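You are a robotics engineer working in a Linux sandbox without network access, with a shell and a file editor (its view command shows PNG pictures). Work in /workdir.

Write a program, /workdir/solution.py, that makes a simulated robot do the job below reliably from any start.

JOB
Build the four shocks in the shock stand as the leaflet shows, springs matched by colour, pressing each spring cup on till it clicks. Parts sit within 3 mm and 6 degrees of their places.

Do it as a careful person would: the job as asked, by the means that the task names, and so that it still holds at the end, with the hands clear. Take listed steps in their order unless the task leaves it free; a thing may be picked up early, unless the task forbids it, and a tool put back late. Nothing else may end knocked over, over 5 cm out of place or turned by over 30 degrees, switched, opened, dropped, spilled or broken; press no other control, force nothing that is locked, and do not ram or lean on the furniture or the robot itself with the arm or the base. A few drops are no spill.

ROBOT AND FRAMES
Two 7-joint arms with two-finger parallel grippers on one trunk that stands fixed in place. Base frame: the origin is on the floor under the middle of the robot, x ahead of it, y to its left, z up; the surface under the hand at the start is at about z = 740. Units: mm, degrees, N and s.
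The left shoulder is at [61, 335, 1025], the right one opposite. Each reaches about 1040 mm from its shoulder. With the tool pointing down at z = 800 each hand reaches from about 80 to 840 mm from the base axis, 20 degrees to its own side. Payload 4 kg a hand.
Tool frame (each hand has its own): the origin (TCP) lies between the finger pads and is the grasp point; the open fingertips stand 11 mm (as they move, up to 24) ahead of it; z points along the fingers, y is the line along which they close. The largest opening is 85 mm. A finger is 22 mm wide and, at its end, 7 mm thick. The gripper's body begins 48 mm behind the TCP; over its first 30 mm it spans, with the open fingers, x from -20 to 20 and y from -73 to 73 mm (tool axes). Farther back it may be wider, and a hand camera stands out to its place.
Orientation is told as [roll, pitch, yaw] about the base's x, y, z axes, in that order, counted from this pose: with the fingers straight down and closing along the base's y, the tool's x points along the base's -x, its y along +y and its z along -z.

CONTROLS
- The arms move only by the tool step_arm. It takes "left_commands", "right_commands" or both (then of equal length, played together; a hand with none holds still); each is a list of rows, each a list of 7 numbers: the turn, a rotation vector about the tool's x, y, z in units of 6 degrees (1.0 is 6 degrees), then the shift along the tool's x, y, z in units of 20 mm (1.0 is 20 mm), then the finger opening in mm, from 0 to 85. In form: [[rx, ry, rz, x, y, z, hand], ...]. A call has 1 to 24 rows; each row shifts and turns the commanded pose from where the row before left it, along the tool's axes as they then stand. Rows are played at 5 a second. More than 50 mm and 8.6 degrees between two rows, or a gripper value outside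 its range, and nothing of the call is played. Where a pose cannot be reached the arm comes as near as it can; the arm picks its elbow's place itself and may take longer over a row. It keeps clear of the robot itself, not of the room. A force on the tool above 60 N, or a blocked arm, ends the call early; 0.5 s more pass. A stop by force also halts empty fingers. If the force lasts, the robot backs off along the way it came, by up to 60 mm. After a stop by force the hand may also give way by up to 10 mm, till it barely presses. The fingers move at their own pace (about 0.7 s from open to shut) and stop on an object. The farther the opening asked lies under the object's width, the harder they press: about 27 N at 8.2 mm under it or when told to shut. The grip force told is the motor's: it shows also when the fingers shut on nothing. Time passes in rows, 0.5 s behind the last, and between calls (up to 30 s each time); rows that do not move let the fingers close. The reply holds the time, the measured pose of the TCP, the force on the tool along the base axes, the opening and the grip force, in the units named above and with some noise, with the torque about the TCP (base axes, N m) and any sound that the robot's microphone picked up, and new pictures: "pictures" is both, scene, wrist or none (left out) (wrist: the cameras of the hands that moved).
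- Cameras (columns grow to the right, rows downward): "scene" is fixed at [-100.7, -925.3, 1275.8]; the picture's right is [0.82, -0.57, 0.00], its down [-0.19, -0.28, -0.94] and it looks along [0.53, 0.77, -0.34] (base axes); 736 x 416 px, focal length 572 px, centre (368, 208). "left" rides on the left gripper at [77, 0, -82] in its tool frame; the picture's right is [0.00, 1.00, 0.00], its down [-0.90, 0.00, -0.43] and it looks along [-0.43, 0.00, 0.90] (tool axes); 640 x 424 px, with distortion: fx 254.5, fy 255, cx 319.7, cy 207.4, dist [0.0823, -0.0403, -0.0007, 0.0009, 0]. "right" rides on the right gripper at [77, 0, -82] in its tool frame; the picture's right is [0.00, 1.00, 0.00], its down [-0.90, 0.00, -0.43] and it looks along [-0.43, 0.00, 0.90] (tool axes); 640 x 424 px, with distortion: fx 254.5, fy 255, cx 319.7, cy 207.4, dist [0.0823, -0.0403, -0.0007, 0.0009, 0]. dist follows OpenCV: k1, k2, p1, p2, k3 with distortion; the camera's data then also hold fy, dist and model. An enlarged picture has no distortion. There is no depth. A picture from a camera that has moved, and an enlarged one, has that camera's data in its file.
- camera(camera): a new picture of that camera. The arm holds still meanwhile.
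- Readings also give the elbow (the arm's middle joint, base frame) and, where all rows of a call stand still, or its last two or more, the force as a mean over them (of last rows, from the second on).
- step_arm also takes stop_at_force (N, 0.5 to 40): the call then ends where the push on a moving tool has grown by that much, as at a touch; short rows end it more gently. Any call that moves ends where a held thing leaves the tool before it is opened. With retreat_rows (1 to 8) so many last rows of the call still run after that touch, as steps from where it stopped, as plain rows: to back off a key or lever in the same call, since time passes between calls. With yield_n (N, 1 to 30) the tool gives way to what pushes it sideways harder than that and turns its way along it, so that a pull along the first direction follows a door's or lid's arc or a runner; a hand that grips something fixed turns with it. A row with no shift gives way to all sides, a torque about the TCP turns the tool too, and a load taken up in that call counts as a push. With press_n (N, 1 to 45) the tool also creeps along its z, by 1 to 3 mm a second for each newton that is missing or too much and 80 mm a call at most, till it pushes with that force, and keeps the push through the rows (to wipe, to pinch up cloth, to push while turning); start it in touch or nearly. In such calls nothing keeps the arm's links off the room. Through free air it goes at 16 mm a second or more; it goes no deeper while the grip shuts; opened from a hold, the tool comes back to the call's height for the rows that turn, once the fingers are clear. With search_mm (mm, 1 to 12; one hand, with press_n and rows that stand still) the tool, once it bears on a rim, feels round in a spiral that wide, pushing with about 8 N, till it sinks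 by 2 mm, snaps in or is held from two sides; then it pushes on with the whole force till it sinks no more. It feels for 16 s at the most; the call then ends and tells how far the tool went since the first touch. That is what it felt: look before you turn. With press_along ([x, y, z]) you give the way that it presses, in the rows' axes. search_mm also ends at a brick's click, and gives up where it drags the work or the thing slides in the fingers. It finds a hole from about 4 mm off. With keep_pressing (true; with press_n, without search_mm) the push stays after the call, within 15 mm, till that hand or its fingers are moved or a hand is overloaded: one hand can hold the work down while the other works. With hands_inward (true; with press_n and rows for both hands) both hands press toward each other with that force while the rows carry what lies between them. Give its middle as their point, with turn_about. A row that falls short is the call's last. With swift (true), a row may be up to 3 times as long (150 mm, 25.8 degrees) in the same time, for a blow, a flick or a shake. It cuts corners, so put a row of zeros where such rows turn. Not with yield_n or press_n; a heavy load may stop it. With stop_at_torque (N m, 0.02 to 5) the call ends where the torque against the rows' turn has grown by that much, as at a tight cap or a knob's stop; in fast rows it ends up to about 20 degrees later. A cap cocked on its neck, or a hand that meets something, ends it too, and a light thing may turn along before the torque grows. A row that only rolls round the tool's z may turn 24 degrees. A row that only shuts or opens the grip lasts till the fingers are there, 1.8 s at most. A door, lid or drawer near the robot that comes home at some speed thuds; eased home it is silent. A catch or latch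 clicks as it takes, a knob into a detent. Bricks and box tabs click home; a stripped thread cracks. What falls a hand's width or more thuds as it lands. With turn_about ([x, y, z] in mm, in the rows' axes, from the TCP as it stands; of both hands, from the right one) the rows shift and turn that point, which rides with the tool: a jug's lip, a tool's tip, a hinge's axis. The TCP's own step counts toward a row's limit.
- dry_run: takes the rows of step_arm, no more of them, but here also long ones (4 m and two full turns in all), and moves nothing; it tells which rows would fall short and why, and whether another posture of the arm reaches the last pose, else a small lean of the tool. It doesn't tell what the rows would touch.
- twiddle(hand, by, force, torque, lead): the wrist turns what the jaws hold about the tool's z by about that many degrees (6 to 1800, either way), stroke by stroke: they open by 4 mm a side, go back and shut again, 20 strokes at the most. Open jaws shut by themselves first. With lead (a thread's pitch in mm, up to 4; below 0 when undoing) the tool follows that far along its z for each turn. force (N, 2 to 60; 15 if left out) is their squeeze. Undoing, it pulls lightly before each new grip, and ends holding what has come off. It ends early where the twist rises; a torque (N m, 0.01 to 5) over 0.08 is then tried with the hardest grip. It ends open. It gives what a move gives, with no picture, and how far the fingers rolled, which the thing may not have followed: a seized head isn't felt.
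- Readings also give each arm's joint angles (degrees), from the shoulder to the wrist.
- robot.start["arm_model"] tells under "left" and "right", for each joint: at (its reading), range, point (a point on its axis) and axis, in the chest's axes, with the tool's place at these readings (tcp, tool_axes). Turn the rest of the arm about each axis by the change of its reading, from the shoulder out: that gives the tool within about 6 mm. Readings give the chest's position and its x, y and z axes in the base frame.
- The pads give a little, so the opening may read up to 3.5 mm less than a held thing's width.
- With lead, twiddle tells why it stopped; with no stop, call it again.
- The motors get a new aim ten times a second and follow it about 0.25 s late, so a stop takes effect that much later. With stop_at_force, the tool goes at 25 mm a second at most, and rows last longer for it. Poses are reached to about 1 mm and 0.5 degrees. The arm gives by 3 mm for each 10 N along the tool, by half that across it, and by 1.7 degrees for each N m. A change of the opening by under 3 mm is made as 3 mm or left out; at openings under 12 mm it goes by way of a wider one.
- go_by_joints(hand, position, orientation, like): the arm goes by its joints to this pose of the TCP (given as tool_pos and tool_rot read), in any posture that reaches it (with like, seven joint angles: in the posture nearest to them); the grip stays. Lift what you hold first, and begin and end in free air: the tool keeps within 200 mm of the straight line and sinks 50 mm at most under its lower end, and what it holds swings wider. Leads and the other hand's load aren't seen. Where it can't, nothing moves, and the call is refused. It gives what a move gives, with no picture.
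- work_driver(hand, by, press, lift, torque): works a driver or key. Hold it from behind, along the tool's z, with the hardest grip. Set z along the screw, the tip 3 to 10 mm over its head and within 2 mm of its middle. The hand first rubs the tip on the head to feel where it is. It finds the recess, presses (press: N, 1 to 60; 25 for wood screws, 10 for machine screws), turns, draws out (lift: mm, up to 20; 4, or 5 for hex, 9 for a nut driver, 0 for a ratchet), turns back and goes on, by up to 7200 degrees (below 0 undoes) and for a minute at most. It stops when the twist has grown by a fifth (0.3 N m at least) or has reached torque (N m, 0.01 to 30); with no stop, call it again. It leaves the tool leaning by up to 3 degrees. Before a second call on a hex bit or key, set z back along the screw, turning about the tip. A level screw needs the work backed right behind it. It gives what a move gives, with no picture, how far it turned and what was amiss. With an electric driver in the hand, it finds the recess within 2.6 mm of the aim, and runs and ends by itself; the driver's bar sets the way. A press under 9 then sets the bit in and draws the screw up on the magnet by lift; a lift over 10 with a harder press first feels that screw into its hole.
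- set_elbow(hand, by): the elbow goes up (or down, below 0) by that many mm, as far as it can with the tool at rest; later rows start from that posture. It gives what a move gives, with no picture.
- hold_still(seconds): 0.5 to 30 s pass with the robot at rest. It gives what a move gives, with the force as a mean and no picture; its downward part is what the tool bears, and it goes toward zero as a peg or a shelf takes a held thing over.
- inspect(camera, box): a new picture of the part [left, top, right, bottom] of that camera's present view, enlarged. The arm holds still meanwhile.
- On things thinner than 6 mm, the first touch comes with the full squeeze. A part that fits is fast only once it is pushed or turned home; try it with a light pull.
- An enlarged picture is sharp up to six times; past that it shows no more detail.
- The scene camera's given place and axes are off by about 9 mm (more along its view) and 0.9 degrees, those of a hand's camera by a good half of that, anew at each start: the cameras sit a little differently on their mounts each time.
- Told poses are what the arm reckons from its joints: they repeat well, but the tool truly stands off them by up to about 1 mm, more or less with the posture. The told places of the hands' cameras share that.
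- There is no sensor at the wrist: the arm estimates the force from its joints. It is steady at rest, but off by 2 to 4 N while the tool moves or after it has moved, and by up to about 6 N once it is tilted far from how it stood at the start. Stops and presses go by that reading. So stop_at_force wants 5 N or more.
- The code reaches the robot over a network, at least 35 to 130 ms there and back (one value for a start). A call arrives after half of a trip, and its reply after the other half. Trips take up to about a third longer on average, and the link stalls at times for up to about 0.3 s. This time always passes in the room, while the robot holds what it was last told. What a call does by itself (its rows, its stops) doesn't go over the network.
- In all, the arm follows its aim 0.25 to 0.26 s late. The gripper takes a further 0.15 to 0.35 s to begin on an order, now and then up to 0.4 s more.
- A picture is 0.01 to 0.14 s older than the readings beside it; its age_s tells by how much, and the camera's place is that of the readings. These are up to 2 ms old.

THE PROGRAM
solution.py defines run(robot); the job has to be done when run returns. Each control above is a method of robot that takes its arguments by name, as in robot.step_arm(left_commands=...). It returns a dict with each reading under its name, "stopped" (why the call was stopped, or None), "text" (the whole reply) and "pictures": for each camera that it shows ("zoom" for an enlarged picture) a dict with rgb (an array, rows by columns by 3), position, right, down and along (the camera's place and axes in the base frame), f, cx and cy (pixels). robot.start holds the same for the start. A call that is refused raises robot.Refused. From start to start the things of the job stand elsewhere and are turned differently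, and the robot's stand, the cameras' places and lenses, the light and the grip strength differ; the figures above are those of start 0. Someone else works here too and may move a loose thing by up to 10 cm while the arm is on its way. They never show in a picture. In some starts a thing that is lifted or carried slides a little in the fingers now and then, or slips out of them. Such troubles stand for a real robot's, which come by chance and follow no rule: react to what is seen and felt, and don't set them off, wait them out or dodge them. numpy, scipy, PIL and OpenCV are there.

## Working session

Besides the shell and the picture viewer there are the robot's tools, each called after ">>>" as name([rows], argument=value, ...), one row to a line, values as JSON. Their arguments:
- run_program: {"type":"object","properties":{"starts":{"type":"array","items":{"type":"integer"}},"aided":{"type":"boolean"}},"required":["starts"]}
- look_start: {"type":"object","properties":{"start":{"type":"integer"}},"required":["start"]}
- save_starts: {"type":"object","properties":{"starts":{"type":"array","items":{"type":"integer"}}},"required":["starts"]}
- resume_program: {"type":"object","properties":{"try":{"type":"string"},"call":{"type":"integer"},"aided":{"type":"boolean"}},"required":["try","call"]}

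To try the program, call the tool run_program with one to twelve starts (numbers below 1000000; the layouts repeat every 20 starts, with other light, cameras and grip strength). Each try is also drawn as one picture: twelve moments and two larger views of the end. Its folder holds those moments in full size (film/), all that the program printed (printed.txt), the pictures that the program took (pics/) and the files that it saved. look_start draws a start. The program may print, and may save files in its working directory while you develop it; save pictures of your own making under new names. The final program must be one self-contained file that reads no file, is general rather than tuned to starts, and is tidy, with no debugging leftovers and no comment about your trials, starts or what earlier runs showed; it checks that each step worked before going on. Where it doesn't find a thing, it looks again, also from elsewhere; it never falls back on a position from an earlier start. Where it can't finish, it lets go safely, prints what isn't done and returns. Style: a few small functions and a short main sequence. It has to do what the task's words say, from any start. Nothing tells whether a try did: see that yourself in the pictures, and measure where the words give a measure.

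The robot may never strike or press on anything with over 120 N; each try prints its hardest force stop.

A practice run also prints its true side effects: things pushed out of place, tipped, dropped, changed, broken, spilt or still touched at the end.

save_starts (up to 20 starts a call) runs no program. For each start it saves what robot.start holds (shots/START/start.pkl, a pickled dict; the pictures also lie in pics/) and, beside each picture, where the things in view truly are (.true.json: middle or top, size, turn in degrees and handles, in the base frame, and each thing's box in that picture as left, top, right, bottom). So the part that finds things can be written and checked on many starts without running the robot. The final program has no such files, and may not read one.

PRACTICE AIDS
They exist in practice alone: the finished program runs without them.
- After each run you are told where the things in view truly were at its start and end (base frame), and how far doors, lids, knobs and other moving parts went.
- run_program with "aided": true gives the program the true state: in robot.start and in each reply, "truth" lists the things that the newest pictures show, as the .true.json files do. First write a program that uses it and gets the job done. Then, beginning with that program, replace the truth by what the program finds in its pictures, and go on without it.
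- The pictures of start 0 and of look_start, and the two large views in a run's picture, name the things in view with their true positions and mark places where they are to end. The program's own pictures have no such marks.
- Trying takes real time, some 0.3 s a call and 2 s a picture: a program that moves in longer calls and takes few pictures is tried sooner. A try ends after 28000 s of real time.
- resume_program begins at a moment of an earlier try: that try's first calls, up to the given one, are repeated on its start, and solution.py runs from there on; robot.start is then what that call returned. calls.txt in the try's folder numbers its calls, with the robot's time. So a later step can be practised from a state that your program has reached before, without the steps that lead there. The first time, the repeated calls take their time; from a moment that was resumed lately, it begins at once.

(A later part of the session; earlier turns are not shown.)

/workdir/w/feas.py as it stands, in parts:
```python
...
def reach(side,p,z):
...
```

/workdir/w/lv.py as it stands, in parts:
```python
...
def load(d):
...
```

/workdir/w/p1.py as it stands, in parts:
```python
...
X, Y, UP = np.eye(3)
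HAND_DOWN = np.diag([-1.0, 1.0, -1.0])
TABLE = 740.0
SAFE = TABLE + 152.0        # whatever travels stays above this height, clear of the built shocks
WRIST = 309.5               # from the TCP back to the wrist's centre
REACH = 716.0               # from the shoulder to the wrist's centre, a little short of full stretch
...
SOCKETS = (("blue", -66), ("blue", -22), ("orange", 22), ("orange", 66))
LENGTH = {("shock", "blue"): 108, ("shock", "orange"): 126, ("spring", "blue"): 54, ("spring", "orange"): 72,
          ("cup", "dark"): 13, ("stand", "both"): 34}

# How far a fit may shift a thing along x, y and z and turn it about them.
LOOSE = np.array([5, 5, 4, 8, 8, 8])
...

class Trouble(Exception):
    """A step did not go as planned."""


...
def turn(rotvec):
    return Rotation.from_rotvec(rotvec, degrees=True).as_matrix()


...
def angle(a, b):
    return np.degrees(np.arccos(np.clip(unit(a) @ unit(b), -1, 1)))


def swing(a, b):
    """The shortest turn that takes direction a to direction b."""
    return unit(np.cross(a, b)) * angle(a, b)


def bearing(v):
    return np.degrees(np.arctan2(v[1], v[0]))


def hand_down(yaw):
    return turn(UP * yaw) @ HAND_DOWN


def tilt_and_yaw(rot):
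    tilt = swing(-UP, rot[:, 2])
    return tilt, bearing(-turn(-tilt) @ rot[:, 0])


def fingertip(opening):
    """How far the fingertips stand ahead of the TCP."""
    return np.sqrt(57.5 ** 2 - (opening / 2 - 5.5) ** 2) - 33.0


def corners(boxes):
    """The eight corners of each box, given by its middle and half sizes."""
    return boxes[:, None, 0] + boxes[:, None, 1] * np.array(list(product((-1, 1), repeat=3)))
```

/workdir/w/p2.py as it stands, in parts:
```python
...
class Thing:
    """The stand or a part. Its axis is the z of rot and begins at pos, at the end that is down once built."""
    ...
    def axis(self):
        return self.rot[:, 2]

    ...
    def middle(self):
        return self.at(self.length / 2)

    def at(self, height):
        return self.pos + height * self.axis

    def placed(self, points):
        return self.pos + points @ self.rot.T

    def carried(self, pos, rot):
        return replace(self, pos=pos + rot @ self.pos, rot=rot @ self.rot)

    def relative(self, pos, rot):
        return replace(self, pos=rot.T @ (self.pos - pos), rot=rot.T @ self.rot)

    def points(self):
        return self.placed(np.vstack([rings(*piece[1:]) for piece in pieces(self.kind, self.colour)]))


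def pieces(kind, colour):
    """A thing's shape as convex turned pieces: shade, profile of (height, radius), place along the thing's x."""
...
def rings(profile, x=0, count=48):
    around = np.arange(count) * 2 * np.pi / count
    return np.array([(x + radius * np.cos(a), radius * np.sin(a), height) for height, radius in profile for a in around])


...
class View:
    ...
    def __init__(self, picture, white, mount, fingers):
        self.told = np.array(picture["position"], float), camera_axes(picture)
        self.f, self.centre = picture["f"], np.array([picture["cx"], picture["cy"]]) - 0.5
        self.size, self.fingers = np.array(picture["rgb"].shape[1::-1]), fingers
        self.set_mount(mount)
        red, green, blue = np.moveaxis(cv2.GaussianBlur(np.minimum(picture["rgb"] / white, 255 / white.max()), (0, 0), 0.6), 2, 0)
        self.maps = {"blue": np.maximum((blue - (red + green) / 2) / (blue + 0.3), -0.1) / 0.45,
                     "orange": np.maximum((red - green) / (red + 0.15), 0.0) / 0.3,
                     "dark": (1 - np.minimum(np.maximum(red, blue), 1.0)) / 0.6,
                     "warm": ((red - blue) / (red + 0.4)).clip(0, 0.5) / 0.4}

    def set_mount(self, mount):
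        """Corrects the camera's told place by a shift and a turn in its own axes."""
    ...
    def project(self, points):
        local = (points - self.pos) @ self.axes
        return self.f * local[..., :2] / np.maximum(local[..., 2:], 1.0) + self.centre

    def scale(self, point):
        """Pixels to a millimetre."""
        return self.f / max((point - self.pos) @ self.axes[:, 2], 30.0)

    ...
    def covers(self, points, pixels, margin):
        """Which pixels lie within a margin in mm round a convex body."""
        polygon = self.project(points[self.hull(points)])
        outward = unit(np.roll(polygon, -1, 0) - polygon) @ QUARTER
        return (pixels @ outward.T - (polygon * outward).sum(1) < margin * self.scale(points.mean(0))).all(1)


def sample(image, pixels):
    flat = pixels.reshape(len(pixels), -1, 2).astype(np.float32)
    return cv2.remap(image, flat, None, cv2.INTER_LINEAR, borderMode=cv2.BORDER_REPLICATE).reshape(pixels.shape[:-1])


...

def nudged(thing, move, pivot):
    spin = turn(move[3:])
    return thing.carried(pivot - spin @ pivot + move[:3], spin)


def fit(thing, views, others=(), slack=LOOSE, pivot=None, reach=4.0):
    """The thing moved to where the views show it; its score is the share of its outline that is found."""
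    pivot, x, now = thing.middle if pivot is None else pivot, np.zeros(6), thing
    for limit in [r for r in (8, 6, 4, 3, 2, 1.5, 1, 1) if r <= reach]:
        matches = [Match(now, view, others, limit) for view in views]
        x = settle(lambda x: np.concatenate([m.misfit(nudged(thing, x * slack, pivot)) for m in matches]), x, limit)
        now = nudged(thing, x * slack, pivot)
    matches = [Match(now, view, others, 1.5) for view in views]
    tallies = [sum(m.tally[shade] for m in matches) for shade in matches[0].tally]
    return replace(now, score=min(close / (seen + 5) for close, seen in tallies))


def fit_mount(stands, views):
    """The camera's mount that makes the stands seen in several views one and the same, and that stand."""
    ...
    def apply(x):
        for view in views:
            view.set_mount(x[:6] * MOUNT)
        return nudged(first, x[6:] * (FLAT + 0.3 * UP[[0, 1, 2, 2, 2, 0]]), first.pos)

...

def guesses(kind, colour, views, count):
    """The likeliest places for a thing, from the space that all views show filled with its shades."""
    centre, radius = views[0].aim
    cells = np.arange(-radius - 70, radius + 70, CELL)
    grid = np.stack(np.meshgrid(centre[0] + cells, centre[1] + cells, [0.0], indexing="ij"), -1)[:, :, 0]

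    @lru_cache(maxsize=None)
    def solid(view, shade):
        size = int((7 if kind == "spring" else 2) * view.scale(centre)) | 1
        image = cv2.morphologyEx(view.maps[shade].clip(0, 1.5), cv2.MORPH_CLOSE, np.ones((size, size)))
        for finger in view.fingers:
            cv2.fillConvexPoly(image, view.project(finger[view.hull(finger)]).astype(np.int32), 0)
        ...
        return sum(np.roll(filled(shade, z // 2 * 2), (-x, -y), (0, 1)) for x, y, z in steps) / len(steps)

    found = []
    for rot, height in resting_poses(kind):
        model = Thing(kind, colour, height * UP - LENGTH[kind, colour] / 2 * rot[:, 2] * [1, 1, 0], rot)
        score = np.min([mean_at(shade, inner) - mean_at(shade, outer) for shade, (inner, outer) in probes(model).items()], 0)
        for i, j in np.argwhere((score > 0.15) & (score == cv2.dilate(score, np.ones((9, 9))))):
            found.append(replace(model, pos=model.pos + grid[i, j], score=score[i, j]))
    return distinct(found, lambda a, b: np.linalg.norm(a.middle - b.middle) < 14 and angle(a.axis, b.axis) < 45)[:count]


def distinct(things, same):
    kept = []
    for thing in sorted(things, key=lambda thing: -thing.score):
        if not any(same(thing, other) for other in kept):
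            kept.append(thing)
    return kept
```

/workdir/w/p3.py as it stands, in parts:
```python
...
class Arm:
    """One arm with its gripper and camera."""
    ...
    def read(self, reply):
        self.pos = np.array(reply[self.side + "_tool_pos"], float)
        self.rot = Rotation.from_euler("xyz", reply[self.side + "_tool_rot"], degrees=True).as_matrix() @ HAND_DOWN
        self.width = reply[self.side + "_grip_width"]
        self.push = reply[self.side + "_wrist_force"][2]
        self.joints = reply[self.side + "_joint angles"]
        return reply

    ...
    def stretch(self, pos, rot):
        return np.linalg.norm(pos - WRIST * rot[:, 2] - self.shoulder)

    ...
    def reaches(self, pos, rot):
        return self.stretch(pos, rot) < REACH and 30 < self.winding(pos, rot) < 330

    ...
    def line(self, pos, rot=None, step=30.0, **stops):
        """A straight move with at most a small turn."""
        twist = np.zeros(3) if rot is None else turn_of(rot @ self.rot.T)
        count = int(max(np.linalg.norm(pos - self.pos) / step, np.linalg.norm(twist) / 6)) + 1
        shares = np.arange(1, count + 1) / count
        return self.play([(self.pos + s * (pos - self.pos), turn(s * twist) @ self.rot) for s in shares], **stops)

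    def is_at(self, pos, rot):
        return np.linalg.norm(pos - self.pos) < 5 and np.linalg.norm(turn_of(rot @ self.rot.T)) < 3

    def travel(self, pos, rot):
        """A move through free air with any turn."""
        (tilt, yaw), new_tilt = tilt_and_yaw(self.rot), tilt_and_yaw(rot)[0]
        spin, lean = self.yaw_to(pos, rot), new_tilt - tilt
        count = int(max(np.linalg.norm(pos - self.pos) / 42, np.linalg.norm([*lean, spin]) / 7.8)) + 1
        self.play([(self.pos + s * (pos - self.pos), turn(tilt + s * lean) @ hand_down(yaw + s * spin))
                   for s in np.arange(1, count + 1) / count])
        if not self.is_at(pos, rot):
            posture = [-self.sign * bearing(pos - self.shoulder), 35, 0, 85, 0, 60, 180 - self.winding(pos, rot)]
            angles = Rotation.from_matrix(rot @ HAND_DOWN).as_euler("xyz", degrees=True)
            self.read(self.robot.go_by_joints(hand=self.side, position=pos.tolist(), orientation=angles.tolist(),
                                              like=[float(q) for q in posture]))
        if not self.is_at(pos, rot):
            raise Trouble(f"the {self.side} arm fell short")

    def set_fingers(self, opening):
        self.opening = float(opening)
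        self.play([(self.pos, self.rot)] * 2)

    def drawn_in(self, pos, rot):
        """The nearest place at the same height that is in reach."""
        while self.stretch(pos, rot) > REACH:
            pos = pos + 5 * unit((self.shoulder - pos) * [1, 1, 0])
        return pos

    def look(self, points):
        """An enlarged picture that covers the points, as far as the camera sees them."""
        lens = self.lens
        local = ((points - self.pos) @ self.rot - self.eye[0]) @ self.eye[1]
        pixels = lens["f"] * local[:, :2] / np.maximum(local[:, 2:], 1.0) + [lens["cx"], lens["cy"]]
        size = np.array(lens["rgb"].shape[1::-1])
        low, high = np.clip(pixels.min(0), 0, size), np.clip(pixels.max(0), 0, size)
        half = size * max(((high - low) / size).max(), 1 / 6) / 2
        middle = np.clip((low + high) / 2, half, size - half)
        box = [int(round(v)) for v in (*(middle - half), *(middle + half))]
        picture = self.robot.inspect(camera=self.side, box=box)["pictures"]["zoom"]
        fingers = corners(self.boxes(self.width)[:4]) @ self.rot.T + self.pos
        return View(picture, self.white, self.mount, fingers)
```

```bash
cd /workdir/w; python3 - <<'E'
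p=open('p1.py').read()
p=p[:p.index('# How far a fit')]+'''# Width between the pads and where the fingertips come to, in the part's axes; heights under 0 count from its top.
TOP_GRIP = {"shock": (9.0, (0, 0, -19)), "spring": (24.2, (0, 0, -24)), "cup": (25.7, (0, 0, 1.5))}
SIDE_GRIP = {"shock": (19.1, (9.5, 0, 45)), "spring": (24.2, (9, 0, 14))}
FROM_SIDE = np.array([[0.0, 0.0, 1.0], [0.0, -1.0, 0.0], [1.0, 0.0, 0.0]])
LEANS = (0, -8, 8, -16, 16, -24, 24)

# How far a fit may shift a thing along x, y and z and turn it about them.
LOOSE = np.array([5, 5, 3, 8, 8, 8])
RESTING = np.array([4, 4, 0.7, 3, 3, 4])
FLAT = np.array([10, 10, 0, 0, 0, 6])
HELD = np.array([2, 2, 2, 4, 4, 4])
SEATED = np.array([0.4, 0.4, 1, 2, 2, 0])
UNCALIBRATED = np.array([10, 10, 10, 1, 1, 6])
MOUNT = np.array([4, 4, 6, 0.6, 0.6, 0.6])
FOUND = 0.5                 # the share of a thing's outline that a picture has to show


'''+p[p.index('class Trouble'):]
open('p1.py','w').write(p)

p=open('p2.py').read()
p=p.replace('''    def points(self):
        return self.placed(np.vstack([rings(*piece[1:]) for piece in pieces(self.kind, self.colour)]))
''','''    def spun(self, by):
        return replace(self, rot=self.rot @ turn(UP * by))

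    def nudged(self, move, pivot):
        spin = turn(move[3:])
        return self.carried(pivot - spin @ pivot + move[:3], spin)

    def cloud(self):
        """Points all over its surface."""
        found = []
        for _, profile, x in pieces(self.kind, self.colour):
            heights, radii = np.array(profile).T
            levels = np.linspace(heights[0], heights[-1], int(np.ptp(heights) / 9) + 2)
            found.append(rings(tuple(zip(levels, np.interp(levels, heights, radii))), x, 12))
        return self.placed(np.vstack(found))

    def overlaps(self, other):
        mine, its = (np.linspace(thing.at(6), thing.at(thing.length - 6), 12) for thing in (self, other))
        return np.linalg.norm(mine[:, None] - its, axis=2).min() < 15
''')
p=p.replace('''def nudged(thing, move, pivot):
    spin = turn(move[3:])
    return thing.carried(pivot - spin @ pivot + move[:3], spin)


''','')
p=p.replace("nudged(thing, x","thing.nudged(x").replace("nudged(first, x[6:] * (FLAT + 0.3 * UP[[0, 1, 2, 2, 2, 0]]), first.pos)","first.nudged(x[6:] * [10, 10, 0, 0.1, 0.1, 6], first.pos)")
p=p.replace('''    return replace(now, score=min(close / (seen + 5) for close, seen in tallies))''','''    return replace(now, score=min((close / (seen + 5) for close, seen in tallies if seen > 15), default=0.0))''')
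p=p.replace('''def guesses(kind, colour, views, count):''','''def guesses(kind, colour, views, centre, radius):''').replace("    centre, radius = views[0].aim\n","")
p=p.replace("and angle(a.axis, b.axis) < 45)[:count]","and angle(a.axis, b.axis) < 45)")
p+='''

def at_rest(part):
    """The part with its y level, and upright or level where it nearly is."""
    tilt = angle(part.axis, UP)
    tilt = 0 if tilt < 6 else 90 if abs(tilt - 90) < 3 else tilt
    rot = turn(UP * bearing(part.axis)) @ turn(Y * tilt)
    return replace(part, pos=part.middle - part.length / 2 * rot[:, 2], rot=rot)


def clutter(views, part, points):
    """How much the views show at these points other than the part and a plain surface."""
    edges = [sample(view.busy, view.project(points)[:, None])[:, 0] * view.scale(part.middle)
             * ~view.covers(part.cloud(), view.project(points), 2.0) for view in views]
    return np.mean(np.clip(np.array(edges) / 0.05 - 0.5, 0, 1))
'''
p=p.replace('''(red + 0.4)).clip(0, 0.5) / 0.4}
''','''(red + 0.4)).clip(0, 0.5) / 0.4}
        self.busy = cv2.blur(np.hypot(*np.gradient(cv2.GaussianBlur(np.log(green + 0.2), (0, 0), 1))), (5, 5))
''')
open('p2.py','w').write(p)

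p=open('p3.py').read()
a=p.index('        if not self.is_at(pos, rot):\n            posture');b=p.index('    def set_fingers')
p=p[:a]+'''        if not self.is_at(pos, rot):
            self.change_posture(pos, rot)
        if not self.is_at(pos, rot):
            raise Trouble(f"the {self.side} arm fell short")

    def change_posture(self, pos, rot):
        """Goes to the pose by the joints, with the elbow up and the wrist unwound."""
        posture = [-self.sign * bearing(pos - self.shoulder), 35, 0, 85, 0, 60, 180 - self.winding(pos, rot)]
        angles = Rotation.from_matrix(rot @ HAND_DOWN).as_euler("xyz", degrees=True)
        try:
            self.read(self.robot.go_by_joints(hand=self.side, position=pos.tolist(), orientation=angles.tolist(),
                                              like=[float(q) for q in posture]))
        except self.robot.Refused as refusal:
            print(f"The {self.side} arm keeps its posture: {refusal}")

    def above(self, pos, rot, held=None):
        """The place over a pose at which the hand and what it holds are clear of everything on the table."""
        points = np.vstack([*corners(self.boxes(20)), *([held.cloud()] if held else [])])
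        return self.drawn_in(np.r_[pos[:2], max(pos[2], SAFE - (points @ rot[2]).min())], rot)

    def rise(self):
        top = self.above(self.pos, self.rot, self.held)
        if top[2] > self.pos[2] + 2:
            self.line(self.pos + min(top[2] - self.pos[2], 50) * UP, step=15)
            self.line(top)

    def park(self):
        pos, rot = np.array([400, 420 * self.sign, 1040.0]), hand_down(90 * self.sign)
        if not self.is_at(pos, rot):
            self.rise()
            self.travel(pos, rot)
            if self.joints[1] < 0:
                self.change_posture(pos, rot)

    def feel_to(self, pos, force=8.0, step=4.0):
        """A slow move that ends at a touch. Returns how far it stopped short, and the reply."""
        reply = self.line(pos, step=step, stop_at_force=force)
        return np.linalg.norm(pos - self.pos), reply

'''+p[b:]
p=p.replace('''    def drawn_in(''','''    def let_go(self):
        self.held = None
        self.set_fingers(self.width + 14)

    def holding(self):
        """The held part in the base frame."""
        return self.held.carried(self.pos, self.rot)

    def drawn_in(''')
p=p.replace('''    def look(self, points):
        """An enlarged picture that covers the points, as far as the camera sees them."""
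        lens = self.lens
''','''    def look(self, points, margin=0.0):
        """An enlarged picture that covers the points, as far as the camera sees them."""
        lens, points = self.lens, np.vstack([points + margin * side for side in (X, -X, Y, -Y, UP, -UP)])
''')
open('p3.py','w').write(p)
E
cat > p4.py <<'E'

# ---------------------------------------------------------------- finding things

class Bench:
    """The arms, and what is known of the things on the table."""

    def __init__(self, robot):
        self.left, self.right = Arm(robot, "left"), Arm(robot, "right")
        self.stand = None
        self.built = []     # the parts in the stand, in its axes
        self.loose = []     # the parts seen lying about
        self.blocked = []   # place and closing line of grips that failed

    def other(self, arm):
        return self.right if arm is self.left else self.left

    def use(self, arm):
        self.other(arm).park()
        arm.rise()
        return arm

    def in_base(self, part):
        return part.carried(self.stand.pos, self.stand.rot)

    def fixtures(self):
        """The stand and what is built in it."""
        return [self.stand] + [self.in_base(part) for part in self.built]


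def survey(arm, centre, radius):
    """Two views from side by side of a patch of the table."""
    rot, height = hand_down(90 * arm.sign), max(250, 2.3 * radius)
    patch = corners(np.array([[centre, (1.4 * radius, radius, 0)]]))[0]
    views = []
    for ahead in (40, -70) if arm.pos[0] > centre[0] else (-70, 40):
        pos = centre + ahead * X + (height - 91) * UP - (77 - 0.14 * height) * rot[:, 0]
        arm.travel(arm.above(pos, rot, arm.held), rot)
        views.append(arm.look(patch))
    return views


def stations(around):
    """Places from which to search the table, the nearest first."""
    offsets = (0, 0), (0, 1), (0, -1), (-0.6, 0.5), (-0.6, -0.5), (0, 1.8), (0, -1.8), (0.5, 0.5), (0.5, -0.5)
    return [np.array([480 + 260 * x, around + 260 * y, TABLE + 15]) for x, y in offsets]


def stand_in(view, centre, others=()):
    found = [fit(guess, [view], others, UNCALIBRATED, reach=6) for guess in guesses("stand", "both", [view], centre, 160)[:2]]
    return max((stand for stand in found if stand.score > FOUND), key=lambda stand: stand.score, default=None)


def search_stand(bench, arm):
    """Surveys the table till two views show the stand."""
    for centre in stations(bench.stand.pos[1] if bench.stand else 20):
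        views = survey(arm, centre, 160)
        stands = [stand_in(view, centre, [arm.holding()] if arm.held else []) for view in views]
        if all(stands):
            bench.stand = fit_mount(stands, views)[1]
            return stands, views
    raise Trouble("the stand was not found")


def calibrate(bench, arm):
    """Finds how the camera sits on the hand, from far and near views of the stand with the hand turned."""
    for _ in range(3):
        stands, views = search_stand(bench, bench.use(arm))
        centre = bench.stand.middle
        for winding, height in ((60, 110), (130, 190), (200, 110), (270, 140)):
            rot = hand_down(bearing(centre - arm.shoulder) + arm.sign * winding)
            arm.travel(arm.drawn_in(centre + height * UP - 25 * rot[:, 0], rot), rot)
            view = arm.look(bench.stand.cloud(), 20)
            if stand := stand_in(view, centre):
                stands, views = stands + [stand], views + [view]
        arm.mount, bench.stand = fit_mount(stands, views)
        if sum(fit(bench.stand, [view], reach=0).score > FOUND for view in views) == len(views) > 4:
            return
    raise Trouble(f"the {arm.side} camera could not be calibrated")


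def scan(bench, centre, radius, wanted):
    """Surveys a patch and renews what is known of the loose parts there."""
    views = survey(bench.use(bench.left if centre[1] > bench.stand.pos[1] else bench.right), centre, radius)
    fixtures, found = bench.fixtures(), []
    sockets = np.array([bench.stand.placed(x * X)[:2] for _, x in SOCKETS])

    def is_there(part):
        off_stand = all(np.linalg.norm(sockets - part.at(height)[:2], axis=1).min() > 22 for height in (6, part.length / 2))
        return off_stand and (abs(part.middle - centre)[:2] < [1.4 * radius, radius + 30]).all()

    for kind, colour in LENGTH:
        count = sum((part.kind, part.colour) == (kind, colour) for part in bench.built)
        if kind != "stand" and count < (4 if kind == "cup" else 2):
            likely = [guess for guess in guesses(kind, colour, views, centre, 1.2 * radius) if is_there(guess)]
            found += [at_rest(fit(guess, views, fixtures)) for guess in likely[:8]]
    found = [part for part in found if part.score > 0.35 and -5 < part.cloud()[:, 2].min() - TABLE < 18]
    found = distinct(found, Thing.overlaps, lambda part: part.score + 0.25 * (part.kind == wanted))
    bench.loose = found + [part for part in bench.loose
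                           if np.linalg.norm((part.middle - centre)[:2]) > 0.8 * radius and not any(map(part.overlaps, found))]
    return found, views


def find(bench, kind, colour):
    """A loose part of this sort, with two near views of it."""
    def of_sort(parts):
        return sorted((part for part in parts if (part.kind, part.colour) == (kind, colour)), key=lambda part: -part.score)

    for station in [None] + stations(bench.stand.pos[1]):
        if station is not None:
            scan(bench, station, 160, kind)
        for hint in of_sort(bench.loose):
            centre = np.r_[hint.middle[:2], TABLE + 15]
            found, views = scan(bench, centre, 85, kind)
            for part in of_sort(found):
                if part.score > FOUND and np.linalg.norm((part.middle - centre)[:2]) < 40:
                    return part, views
    raise Trouble(f"no {colour} {kind} was found")


# ---------------------------------------------------------------- choosing grips

def grip(part, frame, lean):
    """The part in tool axes when held by a hand with these axes in the part's, leaned about its closing line."""
    width, tips = (TOP_GRIP if frame[2, 2] < -0.5 else SIDE_GRIP)[part.kind]
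    tips = np.r_[tips[:2], tips[2] % part.length] - 11 * abs(np.sin(np.radians(lean))) * frame[:, 2]
    rot = frame @ turn(Y * lean)
    return replace(part, pos=fingertip(width) * UP - tips @ rot, rot=rot.T), width


def hand_pose(part, held):
    """Where the hand is when the part, held in this way, is at its place."""
    rot = part.rot @ held.rot.T
    return part.pos - rot @ held.pos, rot


def awkwardness(arm, pos, rot, opening, obstacles):
    """Grows with a hand's lean, the wrist's winding and the nearness of obstacles; endless where out of reach."""
    if not arm.reaches(pos, rot):
        return np.inf
    boxes = arm.boxes(opening)
    outside = abs(((obstacles - pos) @ rot)[:, None] - boxes[:, 0]) - boxes[:, 1]
    room = (np.linalg.norm(outside.clip(0), axis=2) + outside.max(2).clip(None, 0)).min()
    return (max(0, 12 - room) ** 2 / 8 + ((arm.winding(pos, rot) - 150) / 100) ** 2 + (angle(rot[:, 2], -UP) / 20) ** 2
            + max(0, 330 - arm.stretch(pos, rot)) / 10)


def overhang(arm, pos, rot, opening, back):
    """Grows as the hand nears the table, or a leaflet that might stand, leaning away, right behind x = back."""
    x, _, z = (np.vstack(corners(arm.boxes(opening))) @ rot.T + pos).T
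    return max(0, (x - back - (z - TABLE) / 2).max()) / 3 + 5 * max(0, TABLE - z.min())


def best_placing(bench, arm, held, seat):
    """The seat turned to suit the hand best, with its cost. A shock's eye faces across the row, as in the leaflet."""
    beside = [part for part in bench.built if part.pos[0] != seat.pos[0]]
    obstacles = np.vstack([thing.cloud() for thing in [bench.stand, *map(bench.in_base, beside)]])
    options = []
    for spin in range(0, 360, 10):
        pos, rot = hand_pose(bench.in_base(seat.spun(spin)), held)
        cost = awkwardness(arm, pos, rot, TOP_GRIP[seat.kind][0] + 14, obstacles)
        cost += overhang(arm, pos, rot, 40, obstacles[:, 0].max() + 25)
        cost += 10 * abs(seat.spun(spin).rot[0, 0]) * (seat.kind == "shock")
        if arm.reaches(pos + (HOVER - bench.in_base(seat).pos[2]) * UP, rot):
            options.append((cost, seat.spun(spin)))
    return min(options, key=lambda option: option[0], default=(np.inf, None))


def top_grips(bench, arm, part, seat, spins):
    """Grips from the part's top with which the arm can put it in its seat, as (cost, held, width)."""
    for lean in LEANS:
        cost = abs(lean) / 6 + best_placing(bench, arm, grip(part, HAND_DOWN, lean)[0], seat)[0]
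        if cost < np.inf:
            yield from ((cost, *grip(part, turn(UP * spin) @ HAND_DOWN, lean)) for spin in spins)


def side_grips(part):
    """Grips from above on a lying part, at best with the camera toward its free end."""
    for lean, spin in product(LEANS, (0, 180)):
        yield abs(lean) / 6 + spin / 12, *grip(part, FROM_SIDE @ turn(UP * spin), lean)


def best_pick(bench, part, views, seat):
    """The arm, the part (a spring may count from either end), the grip and its width."""
    near = [thing for thing in bench.loose + bench.fixtures()[1:] if np.linalg.norm(thing.middle - part.middle) < 200]
    obstacles = np.vstack([thing.cloud() for thing in near + [bench.stand] if thing is not part])
    back = max(thing.cloud()[:, 0].max() for thing in near + [part])
    lying = angle(part.axis, UP) > 45
    ends = [part] + [at_rest(part.nudged(np.r_[0, 0, 0, 180 * part.rot[:, 1]], part.middle))] * (lying and part.kind == "spring")
    options = []
    for arm, end in product((bench.left, bench.right), ends):
        for cost, held, width in side_grips(end) if lying else top_grips(bench, arm, end, seat, range(0, 360, 10)):
            pos, rot = hand_pose(end, held)
            cost += awkwardness(arm, pos, rot, width + 14, obstacles)
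            if cost < np.inf and arm.reaches(pos + 50 * UP, rot):
                cost += overhang(arm, pos, rot, width + 14, back) + 40 * abs(rot[2, 1]) + arm.stretch(pos, rot) / 100
                cost += 20 * sum(np.linalg.norm(place - pos) < 30 and abs(line @ rot[:, 1]) > 0.8 for place, line in bench.blocked)
                options.append((cost, arm, end, held, width))
    if not options:
        bench.loose.remove(part)
        raise Trouble(f"a {part.kind} is out of reach")

    def with_clutter(option):
        cost, _, end, held, width = option
        pos, rot = hand_pose(end, held)
        prints = np.array(list(product(range(-12, 13, 3), np.outer((-1, 1), width / 2 + np.arange(4, 19, 3)).flat, (12, 19))))
        return cost + 15 * clutter(views, end, prints @ rot.T + pos) * (end.kind == "cup")

    return min(sorted(options, key=lambda option: option[0])[:40], key=with_clutter)[1:]


def best_handover(bench, giver, seat):
    """Where the part is held out, and the other arm's grip on its top with the grip's width."""
    taker, options = bench.other(giver), []
    grips = list(top_grips(bench, taker, giver.held, seat, range(0, 360, 180 if seat.kind == "shock" else 30)))
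    lattice = np.array(list(product(np.linspace(-1, 1, 5), repeat=3)))
    hand = np.vstack([middle + half * lattice for middle, half in giver.boxes(giver.width + 14)])
    for tilt in (35, 45, 55, 65):
        rot = turn(UP * 90 * taker.sign) @ turn(Y * tilt)
        part = replace(giver.held, pos=MEETING - giver.held.length / 2 * rot[:, 2], rot=rot)
        pos, rot = hand_pose(part, giver.held)
        own = awkwardness(giver, pos, rot, giver.width, bench.stand.cloud())
        options += [(own + cost + awkwardness(taker, *hand_pose(part, held), width + 24, hand @ rot.T + pos), part, held, width)
                    for cost, held, width in grips]
    cost, *choice = min(options, key=lambda option: option[0], default=(np.inf,))
    if cost == np.inf:
        raise Trouble("the part cannot be handed over")
    return choice


# ---------------------------------------------------------------- handling parts

def close_on(arm, part, width):
    """Shuts the fingers on the part, which they centre between them."""
    arm.set_fingers(0)
    if abs(arm.width - width) > 2.5:
        arm.set_fingers(width + 14)
        raise Trouble(f"the fingers did not close on the {part.kind}")
    held = part.relative(arm.pos, arm.rot)
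    held = held.nudged(np.r_[0, 0, 0, swing(held.axis, held.axis * [1, 0, 1])], 15 * UP)
    arm.held = replace(held, pos=held.pos * [1, 0, 1])


def pick(bench, arm, part, held, width):
    pos, rot = hand_pose(part, held)
    bench.use(arm).opening = width + 14
    arm.travel(arm.above(pos, rot), rot)
    arm.line(pos + 50 * UP)
    bench.loose = [thing for thing in bench.loose if not thing.overlaps(part)]
    seen = fit(part, [arm.look(part.cloud(), 10)], bench.loose, RESTING)
    if seen.score < FOUND:
        bench.loose.append(replace(part, score=0.0))
        raise Trouble(f"the {part.kind} is no longer where it was")
    pos, rot = hand_pose(seen.nudged(np.r_[0, 0, 0, swing(seen.axis, at_rest(seen).axis)], seen.middle), held)
    arm.line(pos + 30 * UP, rot)
    try:
        short, reply = arm.feel_to(pos)
        if short > 4:
            raise Trouble(f"the fingers met something beside the {part.kind}")
        arm.line(pos + (short + 2) * UP if reply["stopped"] else pos, rot)
        close_on(arm, seen, width)
    except Trouble:
        bench.blocked.append((pos, rot[:, 1]))
        bench.loose.append(seen)
        raise
    arm.rise()


def measure_held(arm):
    """Looks how the part sits in the fingers, where it may have slid or turned."""
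    part, pads = arm.holding(), arm.pos + 15 * arm.rot[:, 2]
    view, best = arm.look(part.cloud(), 12), replace(part, score=0.0)
    for slide, twist in product((0, 6, -6, 12), (0, 8, -8, 16, -16)):
        guess = part.nudged(np.r_[-slide * UP, twist * arm.rot[:, 1]], pads)
        best = max(best, fit(guess, [view], (), HELD, pads), key=lambda seen: seen.score)
        if best.score > 0.7:
            break
    if best.score < FOUND:
        raise Trouble(f"the {part.kind} is not seen in the fingers")
    arm.held = best.relative(arm.pos, arm.rot)


def hand_over(bench, giver, seat):
    """Holds a part that was lying out to the other hand, which takes it by its top."""
    taker = bench.other(giver)
    part, held, width = best_handover(bench, giver, seat)
    giver.travel(*hand_pose(part, giver.held))
    measure_held(giver)
    part = giver.holding()
    pos, rot = hand_pose(part, held)
    taker.opening = width + 24
    try:
        taker.travel(pos + 70 * part.axis, rot)
        taker.line(pos + 30 * part.axis, rot)
        if taker.feel_to(pos)[0] > 4:
            raise Trouble(f"the second hand did not get to the {part.kind}")
        taker.line(pos, rot)
        close_on(taker, part, width)
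    except Trouble:
        taker.line(pos + 70 * part.axis)
        raise
    giver.let_go()
    giver.line(giver.pos - 70 * part.rot[:, 0], step=15)
    giver.park()
    return taker


def renew_stand(bench, arm):
    """Measures the stand from where the hand is, and searches for it if it is not there. Tells how far off it was."""
    before, others = bench.stand, bench.fixtures()[1:] + ([arm.holding()] if arm.held else [])
    seen = fit(before, [arm.look(before.cloud(), 10)], others, FLAT, reach=3)
    if seen.score > FOUND:
        bench.stand = seen
    else:
        arm.rise()
        search_stand(bench, arm)
    return np.linalg.norm(bench.stand.cloud() - before.cloud(), axis=1).max()


def line_up(bench, arm, seat, height):
    """Holds the part upright over its seat, its lower end at this height. Returns the hand's pose for the seat."""
    pose = None
    for _ in range(4):
        goal = bench.in_base(seat)
        pos, rot = hand_pose(goal, arm.held)
        hover = pos + (height - goal.pos[2]) * UP
        arm.travel(hover, rot)
        if pose and np.linalg.norm(pos - pose[0]) < 5 and angle(rot[:, 2], pose[1][:, 2]) < 3:
            arm.line(hover, rot)
            return pos
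        pose = pos, rot
        renew_stand(bench, arm)
        measure_held(arm)
    raise Trouble(f"the {seat.kind} did not come to rest over its seat")


def press_home(arm, pos):
    """Presses down toward a place till the cup is heard to click."""
    return "snap" in arm.feel_to(pos, force=18.0, step=1.5)[1]["text"]


def put(bench, arm, seat):
    """Lowers the held part into its seat and lets go; a cup is pressed till it clicks."""
    cost, seat = best_placing(bench, arm, arm.held, seat)
    if cost == np.inf:
        raise Trouble("the seat is out of reach")
    pos = line_up(bench, arm, seat, HOVER)
    if seat.kind == "shock":
        pos = line_up(bench, arm, seat, bench.stand.at(bench.stand.length + 15)[2])
    if arm.feel_to(pos + {"shock": -2, "spring": 1, "cup": 4}[seat.kind] * UP)[0] > 5:
        raise Trouble(f"the {seat.kind} caught on the way to its seat")
    clicked = seat.kind == "cup" and press_home(arm, pos - 10 * UP)
    arm.let_go()
    if seat.kind == "cup" and not clicked:
        top = bench.in_base(seat).at(seat.length) - fingertip(12) * arm.rot[:, 2]
        arm.line(top + 9 * UP)
        arm.set_fingers(12)
        clicked = press_home(arm, top - 12 * UP)
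        arm.line(top + 9 * UP)
    arm.rise()
    return clicked


def is_seated(bench, arm, seat):
    """Whether the hand's camera shows the part in its seat."""
    goal = bench.in_base(seat)
    others = [thing for thing in bench.fixtures() if np.linalg.norm(thing.pos - goal.pos) > 0.1]
    seen = fit(goal, [arm.look(goal.cloud(), 12)], others, SEATED, goal.pos, reach=3)
    return seen.score > FOUND and np.linalg.norm(seen.pos - goal.pos) < 3 and angle(seen.axis, UP) < 6


def lay_down(bench, arm):
    """Sets what the hand holds on a free patch of the table."""
    things = np.vstack([thing.cloud() for thing in bench.loose + bench.fixtures()])[:, :2]
    spots = product((360, 400, 440), range(-100, 301, 40))
    x, y = max(((x, arm.sign * y) for x, y in spots), key=lambda spot: np.linalg.norm(things - spot, axis=1).min())
    rot = hand_down(tilt_and_yaw(arm.rot)[1])
    bench.use(arm).travel(arm.above(np.array([x, y, TABLE]), rot, arm.held), rot)
    arm.feel_to(arm.pos + (TABLE - arm.holding().cloud()[:, 2].min()) * UP)
    bench.loose.append(arm.holding())
    arm.let_go()
    arm.rise()


# ---------------------------------------------------------------- the job

def seats():
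    """Every part's place in the stand's axes, in the leaflet's order."""
    for kind, (colour, x) in product(("shock", "spring", "cup"), SOCKETS):
        height = {"shock": 12, "spring": 43.5, "cup": 41.2 + LENGTH["spring", colour]}[kind]
        yield Thing(kind, "dark" if kind == "cup" else colour, np.array([x, 0, height]), np.eye(3))


def fetch(bench, seat):
    """Returns an arm that holds a part for this seat by its top."""
    arm = next((arm for arm in (bench.left, bench.right) if arm.held), None)
    if not arm:
        arm, *choice = best_pick(bench, *find(bench, seat.kind, seat.colour), seat)
        pick(bench, arm, *choice)
    return bench.use(arm) if arm.held.axis[2] < -0.7 else hand_over(bench, bench.use(arm), seat)


def install(bench, seat):
    """Gets one part into its seat, trying again where a step fails."""
    for attempt in range(8):
        try:
            arm = fetch(bench, seat)
            clicked = put(bench, arm, seat)
            if not (clicked or is_seated(bench, arm, seat)):
                raise Trouble(f"the {seat.kind} is not in its seat")
            bench.built.append(seat)
            return
        except Trouble as trouble:
            print(f"Trying again: {trouble}.")
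            for arm in bench.left, bench.right:
                if arm.held and attempt % 3 == 2:
                    lay_down(bench, arm)
    raise Trouble(f"a {seat.kind} could not be put in")


def run(robot):
    bench = Bench(robot)
    try:
        for arm, side in (bench.left, 1), (bench.right, 2):
            arm.park()
            calibrate(bench, arm)
            scan(bench, stations(bench.stand.pos[1])[side], 160, "shock")
        for seat in seats():
            install(bench, seat)
    except Trouble as trouble:
        print(f"Not done, {len(bench.built)} of 12 parts are in: {trouble}.")
    for arm in bench.left, bench.right:
        if arm.held:
            lay_down(bench, arm)
        arm.park()
E
python3 - <<'E'
p=open('p2.py').read()
p=p.replace('''def distinct(things, same):
    kept = []
    for thing in sorted(things, key=lambda thing: -thing.score):''','''def distinct(things, same, merit=lambda thing: thing.score):
    kept = []
    for thing in sorted(things, key=merit, reverse=True):''')
open('p2.py','w').write(p)
p=open('p1.py').read()
p=p.replace("WRIST = 309.5 ","HOVER = SAFE + 10.0         # the height of a part's lower end when it is lined up with its seat\nMEETING = np.array([430.0, 0.0, 965.0])\nWRIST = 309.5 ")
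open('p1.py','w').write(p)
E
cat > dev.py <<'E'

# ---- development logging
import pickle as _pk, builtins as _b, time as _t, inspect as _ins
_LOG=open('log.txt','w',buffering=1);_N=[0];_TR=[None];_T=[0]
def print(*a):
    s=' '.join(str(x) for x in a);_LOG.write(s+'\n')
    if s.startswith(('Trying','Not done','The ')): _b.print('%.0f'%_T[0],s)
np.set_printoptions(suppress=True,precision=1,linewidth=200)
_NAMES={('shock','blue'):'short shock',('shock','orange'):'long shock',('spring','blue'):'short coil',('spring','orange'):'long coil',('cup','dark'):'cup',('stand','both'):'stand'}
def _err(t):
    T=[x for x in _TR[0] or [] if _NAMES[t.kind,t.colour] in x['name']]
    if not T: return ''
    b=min(T,key=lambda x:np.linalg.norm(t.middle-x['centre']));return 'err %s tilt %.0f/%s'%(t.middle-b['centre'],angle(t.axis,UP),b['tilt'])
def _d(t): return '%s %s %.2f at %s ax %s'%(t.kind,t.colour,t.score,t.middle,np.round(t.axis*100).astype(int))
_read=Arm.read
def _r(s,reply):
    s.reply=reply;_read(s,reply);_T[0]=reply['time_s']
    if reply.get('stopped') or 'heard' in reply['text']: print('     !',reply['time_s'],s.side,s.pos,'F',s.push,'w',s.width,(reply['stopped'] or '')[:150],reply.get('heard',''))
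    return reply
Arm.read=_r
_look=Arm.look
def _l(s,points,margin=0):
    got=[];rb=s.robot
    class _R:
        def inspect(_,**k): got.append(rb.inspect(**k));return got[-1]
    s.robot=_R()
    try: v=_look(s,points,margin)
    finally: s.robot=rb
    pic=dict(got[-1]['pictures']['zoom']);pic['rgb']=cv2.imencode('.png',pic['rgb'])[1]
    v.index=_N[0];_N[0]+=1;_TR[0]=got[-1].get('truth');tag=_ins.stack()[1].function
    rec=dict(tag=tag,side=s.side,pic=pic,pos=s.pos,rot=s.rot,width=s.width,eye=s.eye,white=s.white,mount=s.mount,truth=_TR[0],t=_T[0],points=points,held=None if not s.held else dict(s.held.__dict__),fingers=v.fingers)
    with open('views.pkl','ab') as f:_pk.dump(rec,f)
    return v
Arm.look=_l
_travel=Arm.travel
def _tr(s,pos,rot):
    w=s.winding(pos,rot);_travel(s,pos,rot);print('        travel',_T[0],s.side,pos,'w%d D%d lean%d'%(w,s.stretch(pos,rot),angle(rot[:,2],-UP)),'q',np.round(s.joints).astype(int))
Arm.travel=_tr
_feel=Arm.feel_to
def _fe(s,pos,**k):
    r=_feel(s,pos,**k);print('    feel',_T[0],s.side,'goal',pos,'off',s.pos-pos,'F',s.push);return r
Arm.feel_to=_fe
_fit=fit
def fit(thing,views,others=(),slack=LOOSE,pivot=None,reach=4.0):
    r=_fit(thing,views,others,slack,pivot,reach);who=_ins.currentframe().f_back.f_code.co_name
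    if who in('pick','measure_held','renew_stand','is_seated','line_up','aim_at'):
        print('    fit',who,'v%d'%views[-1].index,_d(r),'moved',r.middle-thing.middle,'%.1f'%angle(r.axis,thing.axis),_err(r))
        with open('fits.pkl','ab') as f:_pk.dump((who,[v.index for v in views],thing.__dict__,[o.__dict__ for o in others],slack,pivot,reach,r.__dict__),f)
    return r
def _wrap(name,after):
    f=globals()[name]
    def g(*a,**k):
        t=_t.process_time();r=f(*a,**k);after(r,_t.process_time()-t,*a);return r
    globals()[name]=g
_wrap('calibrate',lambda r,t,b,a:print('CAL',a.side,a.mount,_err(b.stand),'yaw %.1f'%bearing(b.stand.rot[:,0]),'v%d'%_N[0]))
_wrap('scan',lambda r,t,b,c,rad,w:print('  scan',c,rad,'v%d cpu %.1f'%(r[1][0].index,t),*['\n      '+_d(x)+' '+_err(x) for x in r[0]]))
_wrap('best_pick',lambda r,t,*a:print('  pick',r[0].side,_d(r[1]),'heldax',np.round(r[2].axis*100),'yaw %.0f cpu %.1f'%(tilt_and_yaw(hand_pose(r[1],r[2])[1])[1],t)))
_wrap('best_handover',lambda r,t,*a:print('  handover',_d(r[0]),'heldax',np.round(r[1].axis*100),'cpu %.1f'%t))
_wrap('close_on',lambda r,t,a,*x:print('  closed',_T[0],a.side,a.width,'F',a.push,'grip',a.reply[a.side+'_grasp_force']))
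_wrap('install',lambda r,t,b,s:print('DONE',_T[0],s.kind,s.pos[0]))
E
cat > mk.sh <<'E'
cd /workdir; cat w/p1.py w/p2.py w/p3.py w/p4.py w/dev.py > solution.py; python3 -c "import ast;ast.parse(open('solution.py').read())"
E
cat > plan.py <<'E'
import sys,pickle,time,json,glob
src=''.join(open('/workdir/w/'+f).read() for f in('p1.py','p2.py','p3.py','p4.py'))
exec(compile(src,'sol','exec'))
np.set_printoptions(precision=0,suppress=True,linewidth=200)
NAMES={'short shock':('shock','blue'),'long shock':('shock','orange'),'short coil':('spring','blue'),'long coil':('spring','orange'),'spring cup':('cup','dark')}
clutter=lambda *a:0
def room(arm,pos,rot,op,pts):
    b=arm.boxes(op);o=abs(((pts-pos)@rot)[:,None]-b[:,0])-b[:,1];return (np.linalg.norm(o.clip(0),axis=2)+o.max(2).clip(None,0)).min()
for i in map(int,sys.argv[1:]):
    class R: start=pickle.load(open(f'/workdir/shots/{i}/start.pkl','rb'))
    T={}
    for f in glob.glob(f'/workdir/shots/{i}/pics/*.true.json'):
        j=json.load(open(f))
        for t in (j if isinstance(j,list) else j['things']): T[t['name'],tuple(t['centre'])]=t
    B=Bench(R);lf=None
    for t in T.values():
        c=np.array(t['centre'],float)
        if 'stand' in t['name']: B.stand=Thing('stand','both',c-17*UP,turn(UP*t['yaw']))
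        if 'leaflet' in t['name']: lf=np.array([(u,-96+.505*z,z-133) for u in range(-210,211,10) for z in range(0,266,10)])@turn(UP*(t['yaw'])).T+c
        for n,(k,col) in NAMES.items():
            if n in t['name']:
                rot=turn(UP*(t['yaw']-90 if t['tilt']>45 else 180))@turn(Y*t['tilt']);B.loose.append(Thing(k,col,c-rot[:,2]*LENGTH[k,col]/2,rot,1))
    out=[]
    for seat in seats():
        P=[p for p in B.loose if (p.kind,p.colour)==(seat.kind,seat.colour)]
        if not P: out.append('MISSING');continue
        p=P[0];arm,end,held,w=best_pick(B,p,[],seat);pos,rot=hand_pose(end,held);B.loose.remove(p)
        obs=np.vstack([t.cloud() for t in B.loose+B.fixtures()])
        s='%s%s pick %s t%d w%d c%d lf%d'%(seat.kind[:2],seat.colour[0],arm.side[0],angle(rot[:,2],-UP),arm.winding(pos,rot),room(arm,pos,rot,w+14,obs),room(arm,pos,rot,w+14,lf))
        flag=min(room(arm,pos,rot,w+14,obs),room(arm,pos,rot,w+14,lf))<6 or angle(rot[:,2],-UP)>1
        arm.held=held;arm.width=w
        if held.axis[2]>-.7:
            part,h2,w2=best_handover(B,arm,seat);g=hand_pose(part,held);tk=B.other(arm);t=hand_pose(part,h2)
            lat=np.array(list(product(np.linspace(-1,1,9),repeat=3)));hand=np.vstack([m+h*lat for m,h in arm.boxes(w+14)])@g[1].T+g[0]
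            s+=' | give t%d w%d take t%d w%d c%d'%(angle(g[1][:,2],-UP),arm.winding(*g),angle(t[1][:,2],-UP),tk.winding(*t),room(tk,*t,w2+24,hand));arm.held=None;arm=tk;held=h2
            flag|=seat.kind=='spring' or (i==0)
        c,st=best_placing(B,arm,held,seat);pos,rot=hand_pose(B.in_base(st),held)
        obs=np.vstack([B.stand.cloud()]+[B.in_base(t).cloud() for t in B.built if t.pos[0]!=seat.pos[0]])
        s+=' | put %s t%d w%d c%d lf%d cost%.1f'%(arm.side[0],angle(rot[:,2],-UP),arm.winding(pos,rot),room(arm,pos,rot,TOP_GRIP[seat.kind][0]+14,obs),room(arm,pos,rot,40,lf),c)
        if flag or c>3 or room(arm,pos,rot,40,lf)<15: out.append(s)
        arm.held=None;B.built.append(seat)
    print(i,*out,sep='\n   ')
E
bash mk.sh; time python3 plan.py 0 6 15 16
```

```text
Traceback (most recent call last):
  File "/workdir/w/plan.py", line 27, in <module>
    p=P[0];arm,end,held,w=best_pick(B,p,[],seat);pos,rot=hand_pose(end,held);B.loose.remove(p)
                          ~~~~~~~~~^^^^^^^^^^^^^
  File "sol", line 760, in best_pick
TypeError: can't multiply sequence by non-int of type 'numpy.bool'

real	0m2.577s
user	0m2.312s
sys	0m0.175s
```

```bash
cd /workdir/w; sed -i 's/    lying = angle(part.axis, UP) > 45/    lying = bool(angle(part.axis, UP) > 45)/' p4.py; wc -l p?.py; time python3 plan.py 0 6 15 16
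```

```text
   96 p1.py
  321 p2.py
  155 p3.py
  434 p4.py
 1006 total
0
   shb pick l t0 w179 c6 lf115 | give t45 w130 take t37 w128 c17 | put r t7 w91 c67 lf95 cost0.5
   shb pick l t0 w195 c4 lf66 | give t45 w130 take t37 w128 c17 | put r t7 w91 c16 lf128 cost0.5
   sho pick l t0 w184 c5 lf82 | give t45 w130 take t37 w127 c35 | put r t7 w91 c17 lf169 cost0.5
   sho pick l t0 w190 c180 lf68 | give t45 w130 take t37 w127 c35 | put r t7 w91 c15 lf202 cost0.5
   cud pick r t15 w187 c163 lf190 | put r t15 w150 c15 lf201 cost0.6
6
   shb pick l t0 w161 c4 lf127 | give t45 w130 take t45 w128 c30 | put r t0 w203 c67 lf108 cost0.3
   shb pick l t0 w179 c5 lf118 | give t45 w130 take t37 w308 c32 | put r t7 w206 c15 lf130 cost0.5
   sho pick l t0 w166 c5 lf113 | give t34 w129 take t39 w127 c18 | put r t15 w30 c18 lf169 cost2.1
   spo pick r t0 w196 c83 lf138 | give t45 w129 take t45 w159 c18 | put l t0 w151 c15 lf132 cost0.0
   cud pick r t22 w219 c40 lf230 | put r t0 w143 c15 lf124 cost0.0
   cud pick r t7 w153 c10 lf198 | put r t7 w149 c15 lf141 cost0.2
15
   shb pick l t0 w157 c5 lf93 | give t34 w130 take t39 w307 c24 | put r t15 w221 c67 lf152 cost1.1
   shb pick l t0 w175 c5 lf106 | give t45 w130 take t37 w128 c16 | put r t7 w38 c16 lf155 cost1.4
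   sho pick l t0 w163 c5 lf93 | give t45 w129 take t37 w127 c34 | put r t7 w35 c17 lf160 cost1.5
   spb pick r t7 w152 c11 lf118 | put r t7 w150 c13 lf119 cost0.2
   spb pick r t7 w117 c12 lf159 | put r t7 w137 c14 lf117 cost0.2
   spo pick r t0 w126 c82 lf19 | give t45 w129 take t45 w159 c18 | put l t0 w152 c15 lf121 cost0.0
16
   shb pick l t0 w197 c4 lf158 | give t45 w130 take t37 w128 c16 | put r t7 w156 c67 lf207 cost0.2
   shb pick l t0 w212 c4 lf67 | give t45 w130 take t37 w128 c16 | put r t7 w152 c16 lf169 cost0.2
   sho pick l t0 w202 c5 lf122 | give t45 w130 take t45 w127 c48 | put r t0 w148 c17 lf142 cost0.0
   spo pick r t0 w202 c44 lf7 | give t45 w129 take t45 w159 c18 | put l t0 w161 c15 lf128 cost0.0
real	0m34.230s
user	0m33.851s
sys	0m0.145s
```

```bash
cd /workdir/w; sed -i 's|cost = abs(lean) / 6 + best_placing|cost = abs(lean) / 3 + best_placing|; s|return max(0, (x - back - (z - TABLE) / 2).max()) / 3|return max(0, (x - back - (z - TABLE) / 2).max() + 5) / 2|' p4.py; bash mk.sh; (time python3 plan.py $(seq 0 19) > plan.txt) 2>&1 | grep real; grep -v "^   sh" plan.txt | cut -c1-130; grep -c "^   sh" plan.txt
```

```text
real	1m57.268s
0
   spb pick r t7 w62 c11 lf117 | put r t7 w161 c13 lf102 cost0.2
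   cud pick r t15 w187 c163 lf190 | put r t15 w150 c15 lf201 cost0.6
1
   spo pick r t0 w85 c70 lf172 | give t45 w129 take t45 w159 c18 | put l t0 w103 c15 lf123 cost0.2
   cud pick r t7 w147 c10 lf158 | put r t7 w153 c16 lf187 cost0.2
   cud pick r t7 w141 c10 lf161 | put r t7 w153 c19 lf167 cost0.2
   cud pick r t15 w186 c187 lf197 | put r t15 w154 c16 lf142 cost0.6
2
   cud pick r t7 w158 c10 lf171 | put r t7 w146 c26 lf163 cost0.2
   cud pick r t7 w153 c10 lf177 | put r t7 w153 c17 lf178 cost0.2
   cud pick r t7 w147 c10 lf183 | put r t7 w151 c22 lf198 cost0.2
3
   spo pick r t8 w185 c78 lf128 | give t52 w129 take t45 w160 c25 | put l t0 w150 c21 lf95 cost0.0
   cud pick r t15 w146 c9 lf168 | put r t15 w119 c14 lf126 cost0.7
   cud pick r t15 w181 c201 lf199 | put r t15 w115 c15 lf105 cost0.8
4
   cud pick l t30 w233 c27 lf174 | put l t0 w149 c18 lf93 cost0.0
   cud pick l t7 w59 c226 lf182 | put l t7 w146 c16 lf182 cost0.2
5
   spb pick r t7 w234 c11 lf109 | put r t7 w164 c13 lf139 cost0.2
   cud pick r t7 w134 c10 lf147 | put r t7 w154 c15 lf118 cost0.2
   cud pick r t15 w178 c154 lf183 | put r t15 w153 c12 lf87 cost0.6
6
   spo pick r t8 w196 c77 lf148 | give t52 w129 take t45 w159 c25 | put l t0 w151 c15 lf132 cost0.0
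   cud pick r t22 w219 c40 lf230 | put r t0 w143 c15 lf124 cost0.0
   cud pick r t7 w153 c10 lf198 | put r t7 w149 c15 lf141 cost0.2
7
   spo pick r t15 w137 c12 lf31 | give t50 w128 take t54 w159 c26 | put l t0 w137 c15 lf101 cost0.0
8
   spo pick r t8 w193 c80 lf32 | give t52 w129 take t45 w159 c25 | put l t0 w106 c15 lf133 cost0.2
9
   spo pick l t7 w132 c17 lf39 | give t36 w130 take t45 w189 c8 | put r t0 w104 c15 lf190 cost0.2
   cud pick l t22 w235 c19 lf188 | put l t0 w160 c15 lf119 cost0.0
   cud pick r t7 w149 c10 lf135 | put r t8 w99 c13 lf152 cost0.4
   cud pick r t7 w143 c10 lf157 | put r t8 w114 c11 lf194 cost0.3
   cud pick l t7 w58 c213 lf212 | put l t8 w163 c13 lf225 cost0.2
10
   spo pick r t8 w192 c76 lf37 | give t52 w129 take t45 w160 c25 | put l t0 w117 c15 lf106 cost0.1
   spo pick r t0 w82 c64 lf162 | give t45 w130 take t45 w160 c18 | put l t0 w113 c15 lf79 cost0.1
   cud pick r t14 w197 c17 lf184 | put r t7 w149 c22 lf159 cost0.2
   cud pick r t7 w141 c10 lf146 | put r t7 w150 c20 lf140 cost0.2
   cud pick r t7 w135 c10 lf150 | put r t7 w152 c23 lf122 cost0.2
   cud pick r t15 w179 c199 lf174 | put r t15 w153 c19 lf100 cost0.6
11
   spo pick r t0 w119 c25 lf37 | give t45 w130 take t45 w159 c18 | put l t0 w91 c15 lf152 cost0.3
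   spo pick r t8 w180 c78 lf110 | give t52 w129 take t45 w159 c25 | put l t0 w207 c15 lf103 cost0.3
   cud pick r t7 w151 c12 lf96 | put r t8 w173 c11 lf221 cost0.2
12
   spo pick l t0 w121 c20 lf28 | give t45 w129 take t45 w159 c18 | put r t0 w92 c15 lf167 cost0.3
   spo pick r t8 w204 c84 lf138 | give t52 w129 take t45 w159 c25 | put l t0 w170 c15 lf181 cost0.0
   cud pick l t25 w224 c34 lf141 | put l t0 w165 c15 lf66 cost0.0
   cud pick r t7 w161 c12 lf100 | put r t8 w88 c13 lf126 cost0.5
13
   spo pick r t8 w185 c65 lf82 | give t52 w129 take t45 w159 c25 | put l t0 w120 c15 lf135 cost0.1
   cud pick r t8 w204 c17 lf154 | put r t0 w145 c18 lf202 cost0.0
   cud pick l t7 w58 c160 lf174 | put l t8 w120 c13 lf147 cost0.2
39
```

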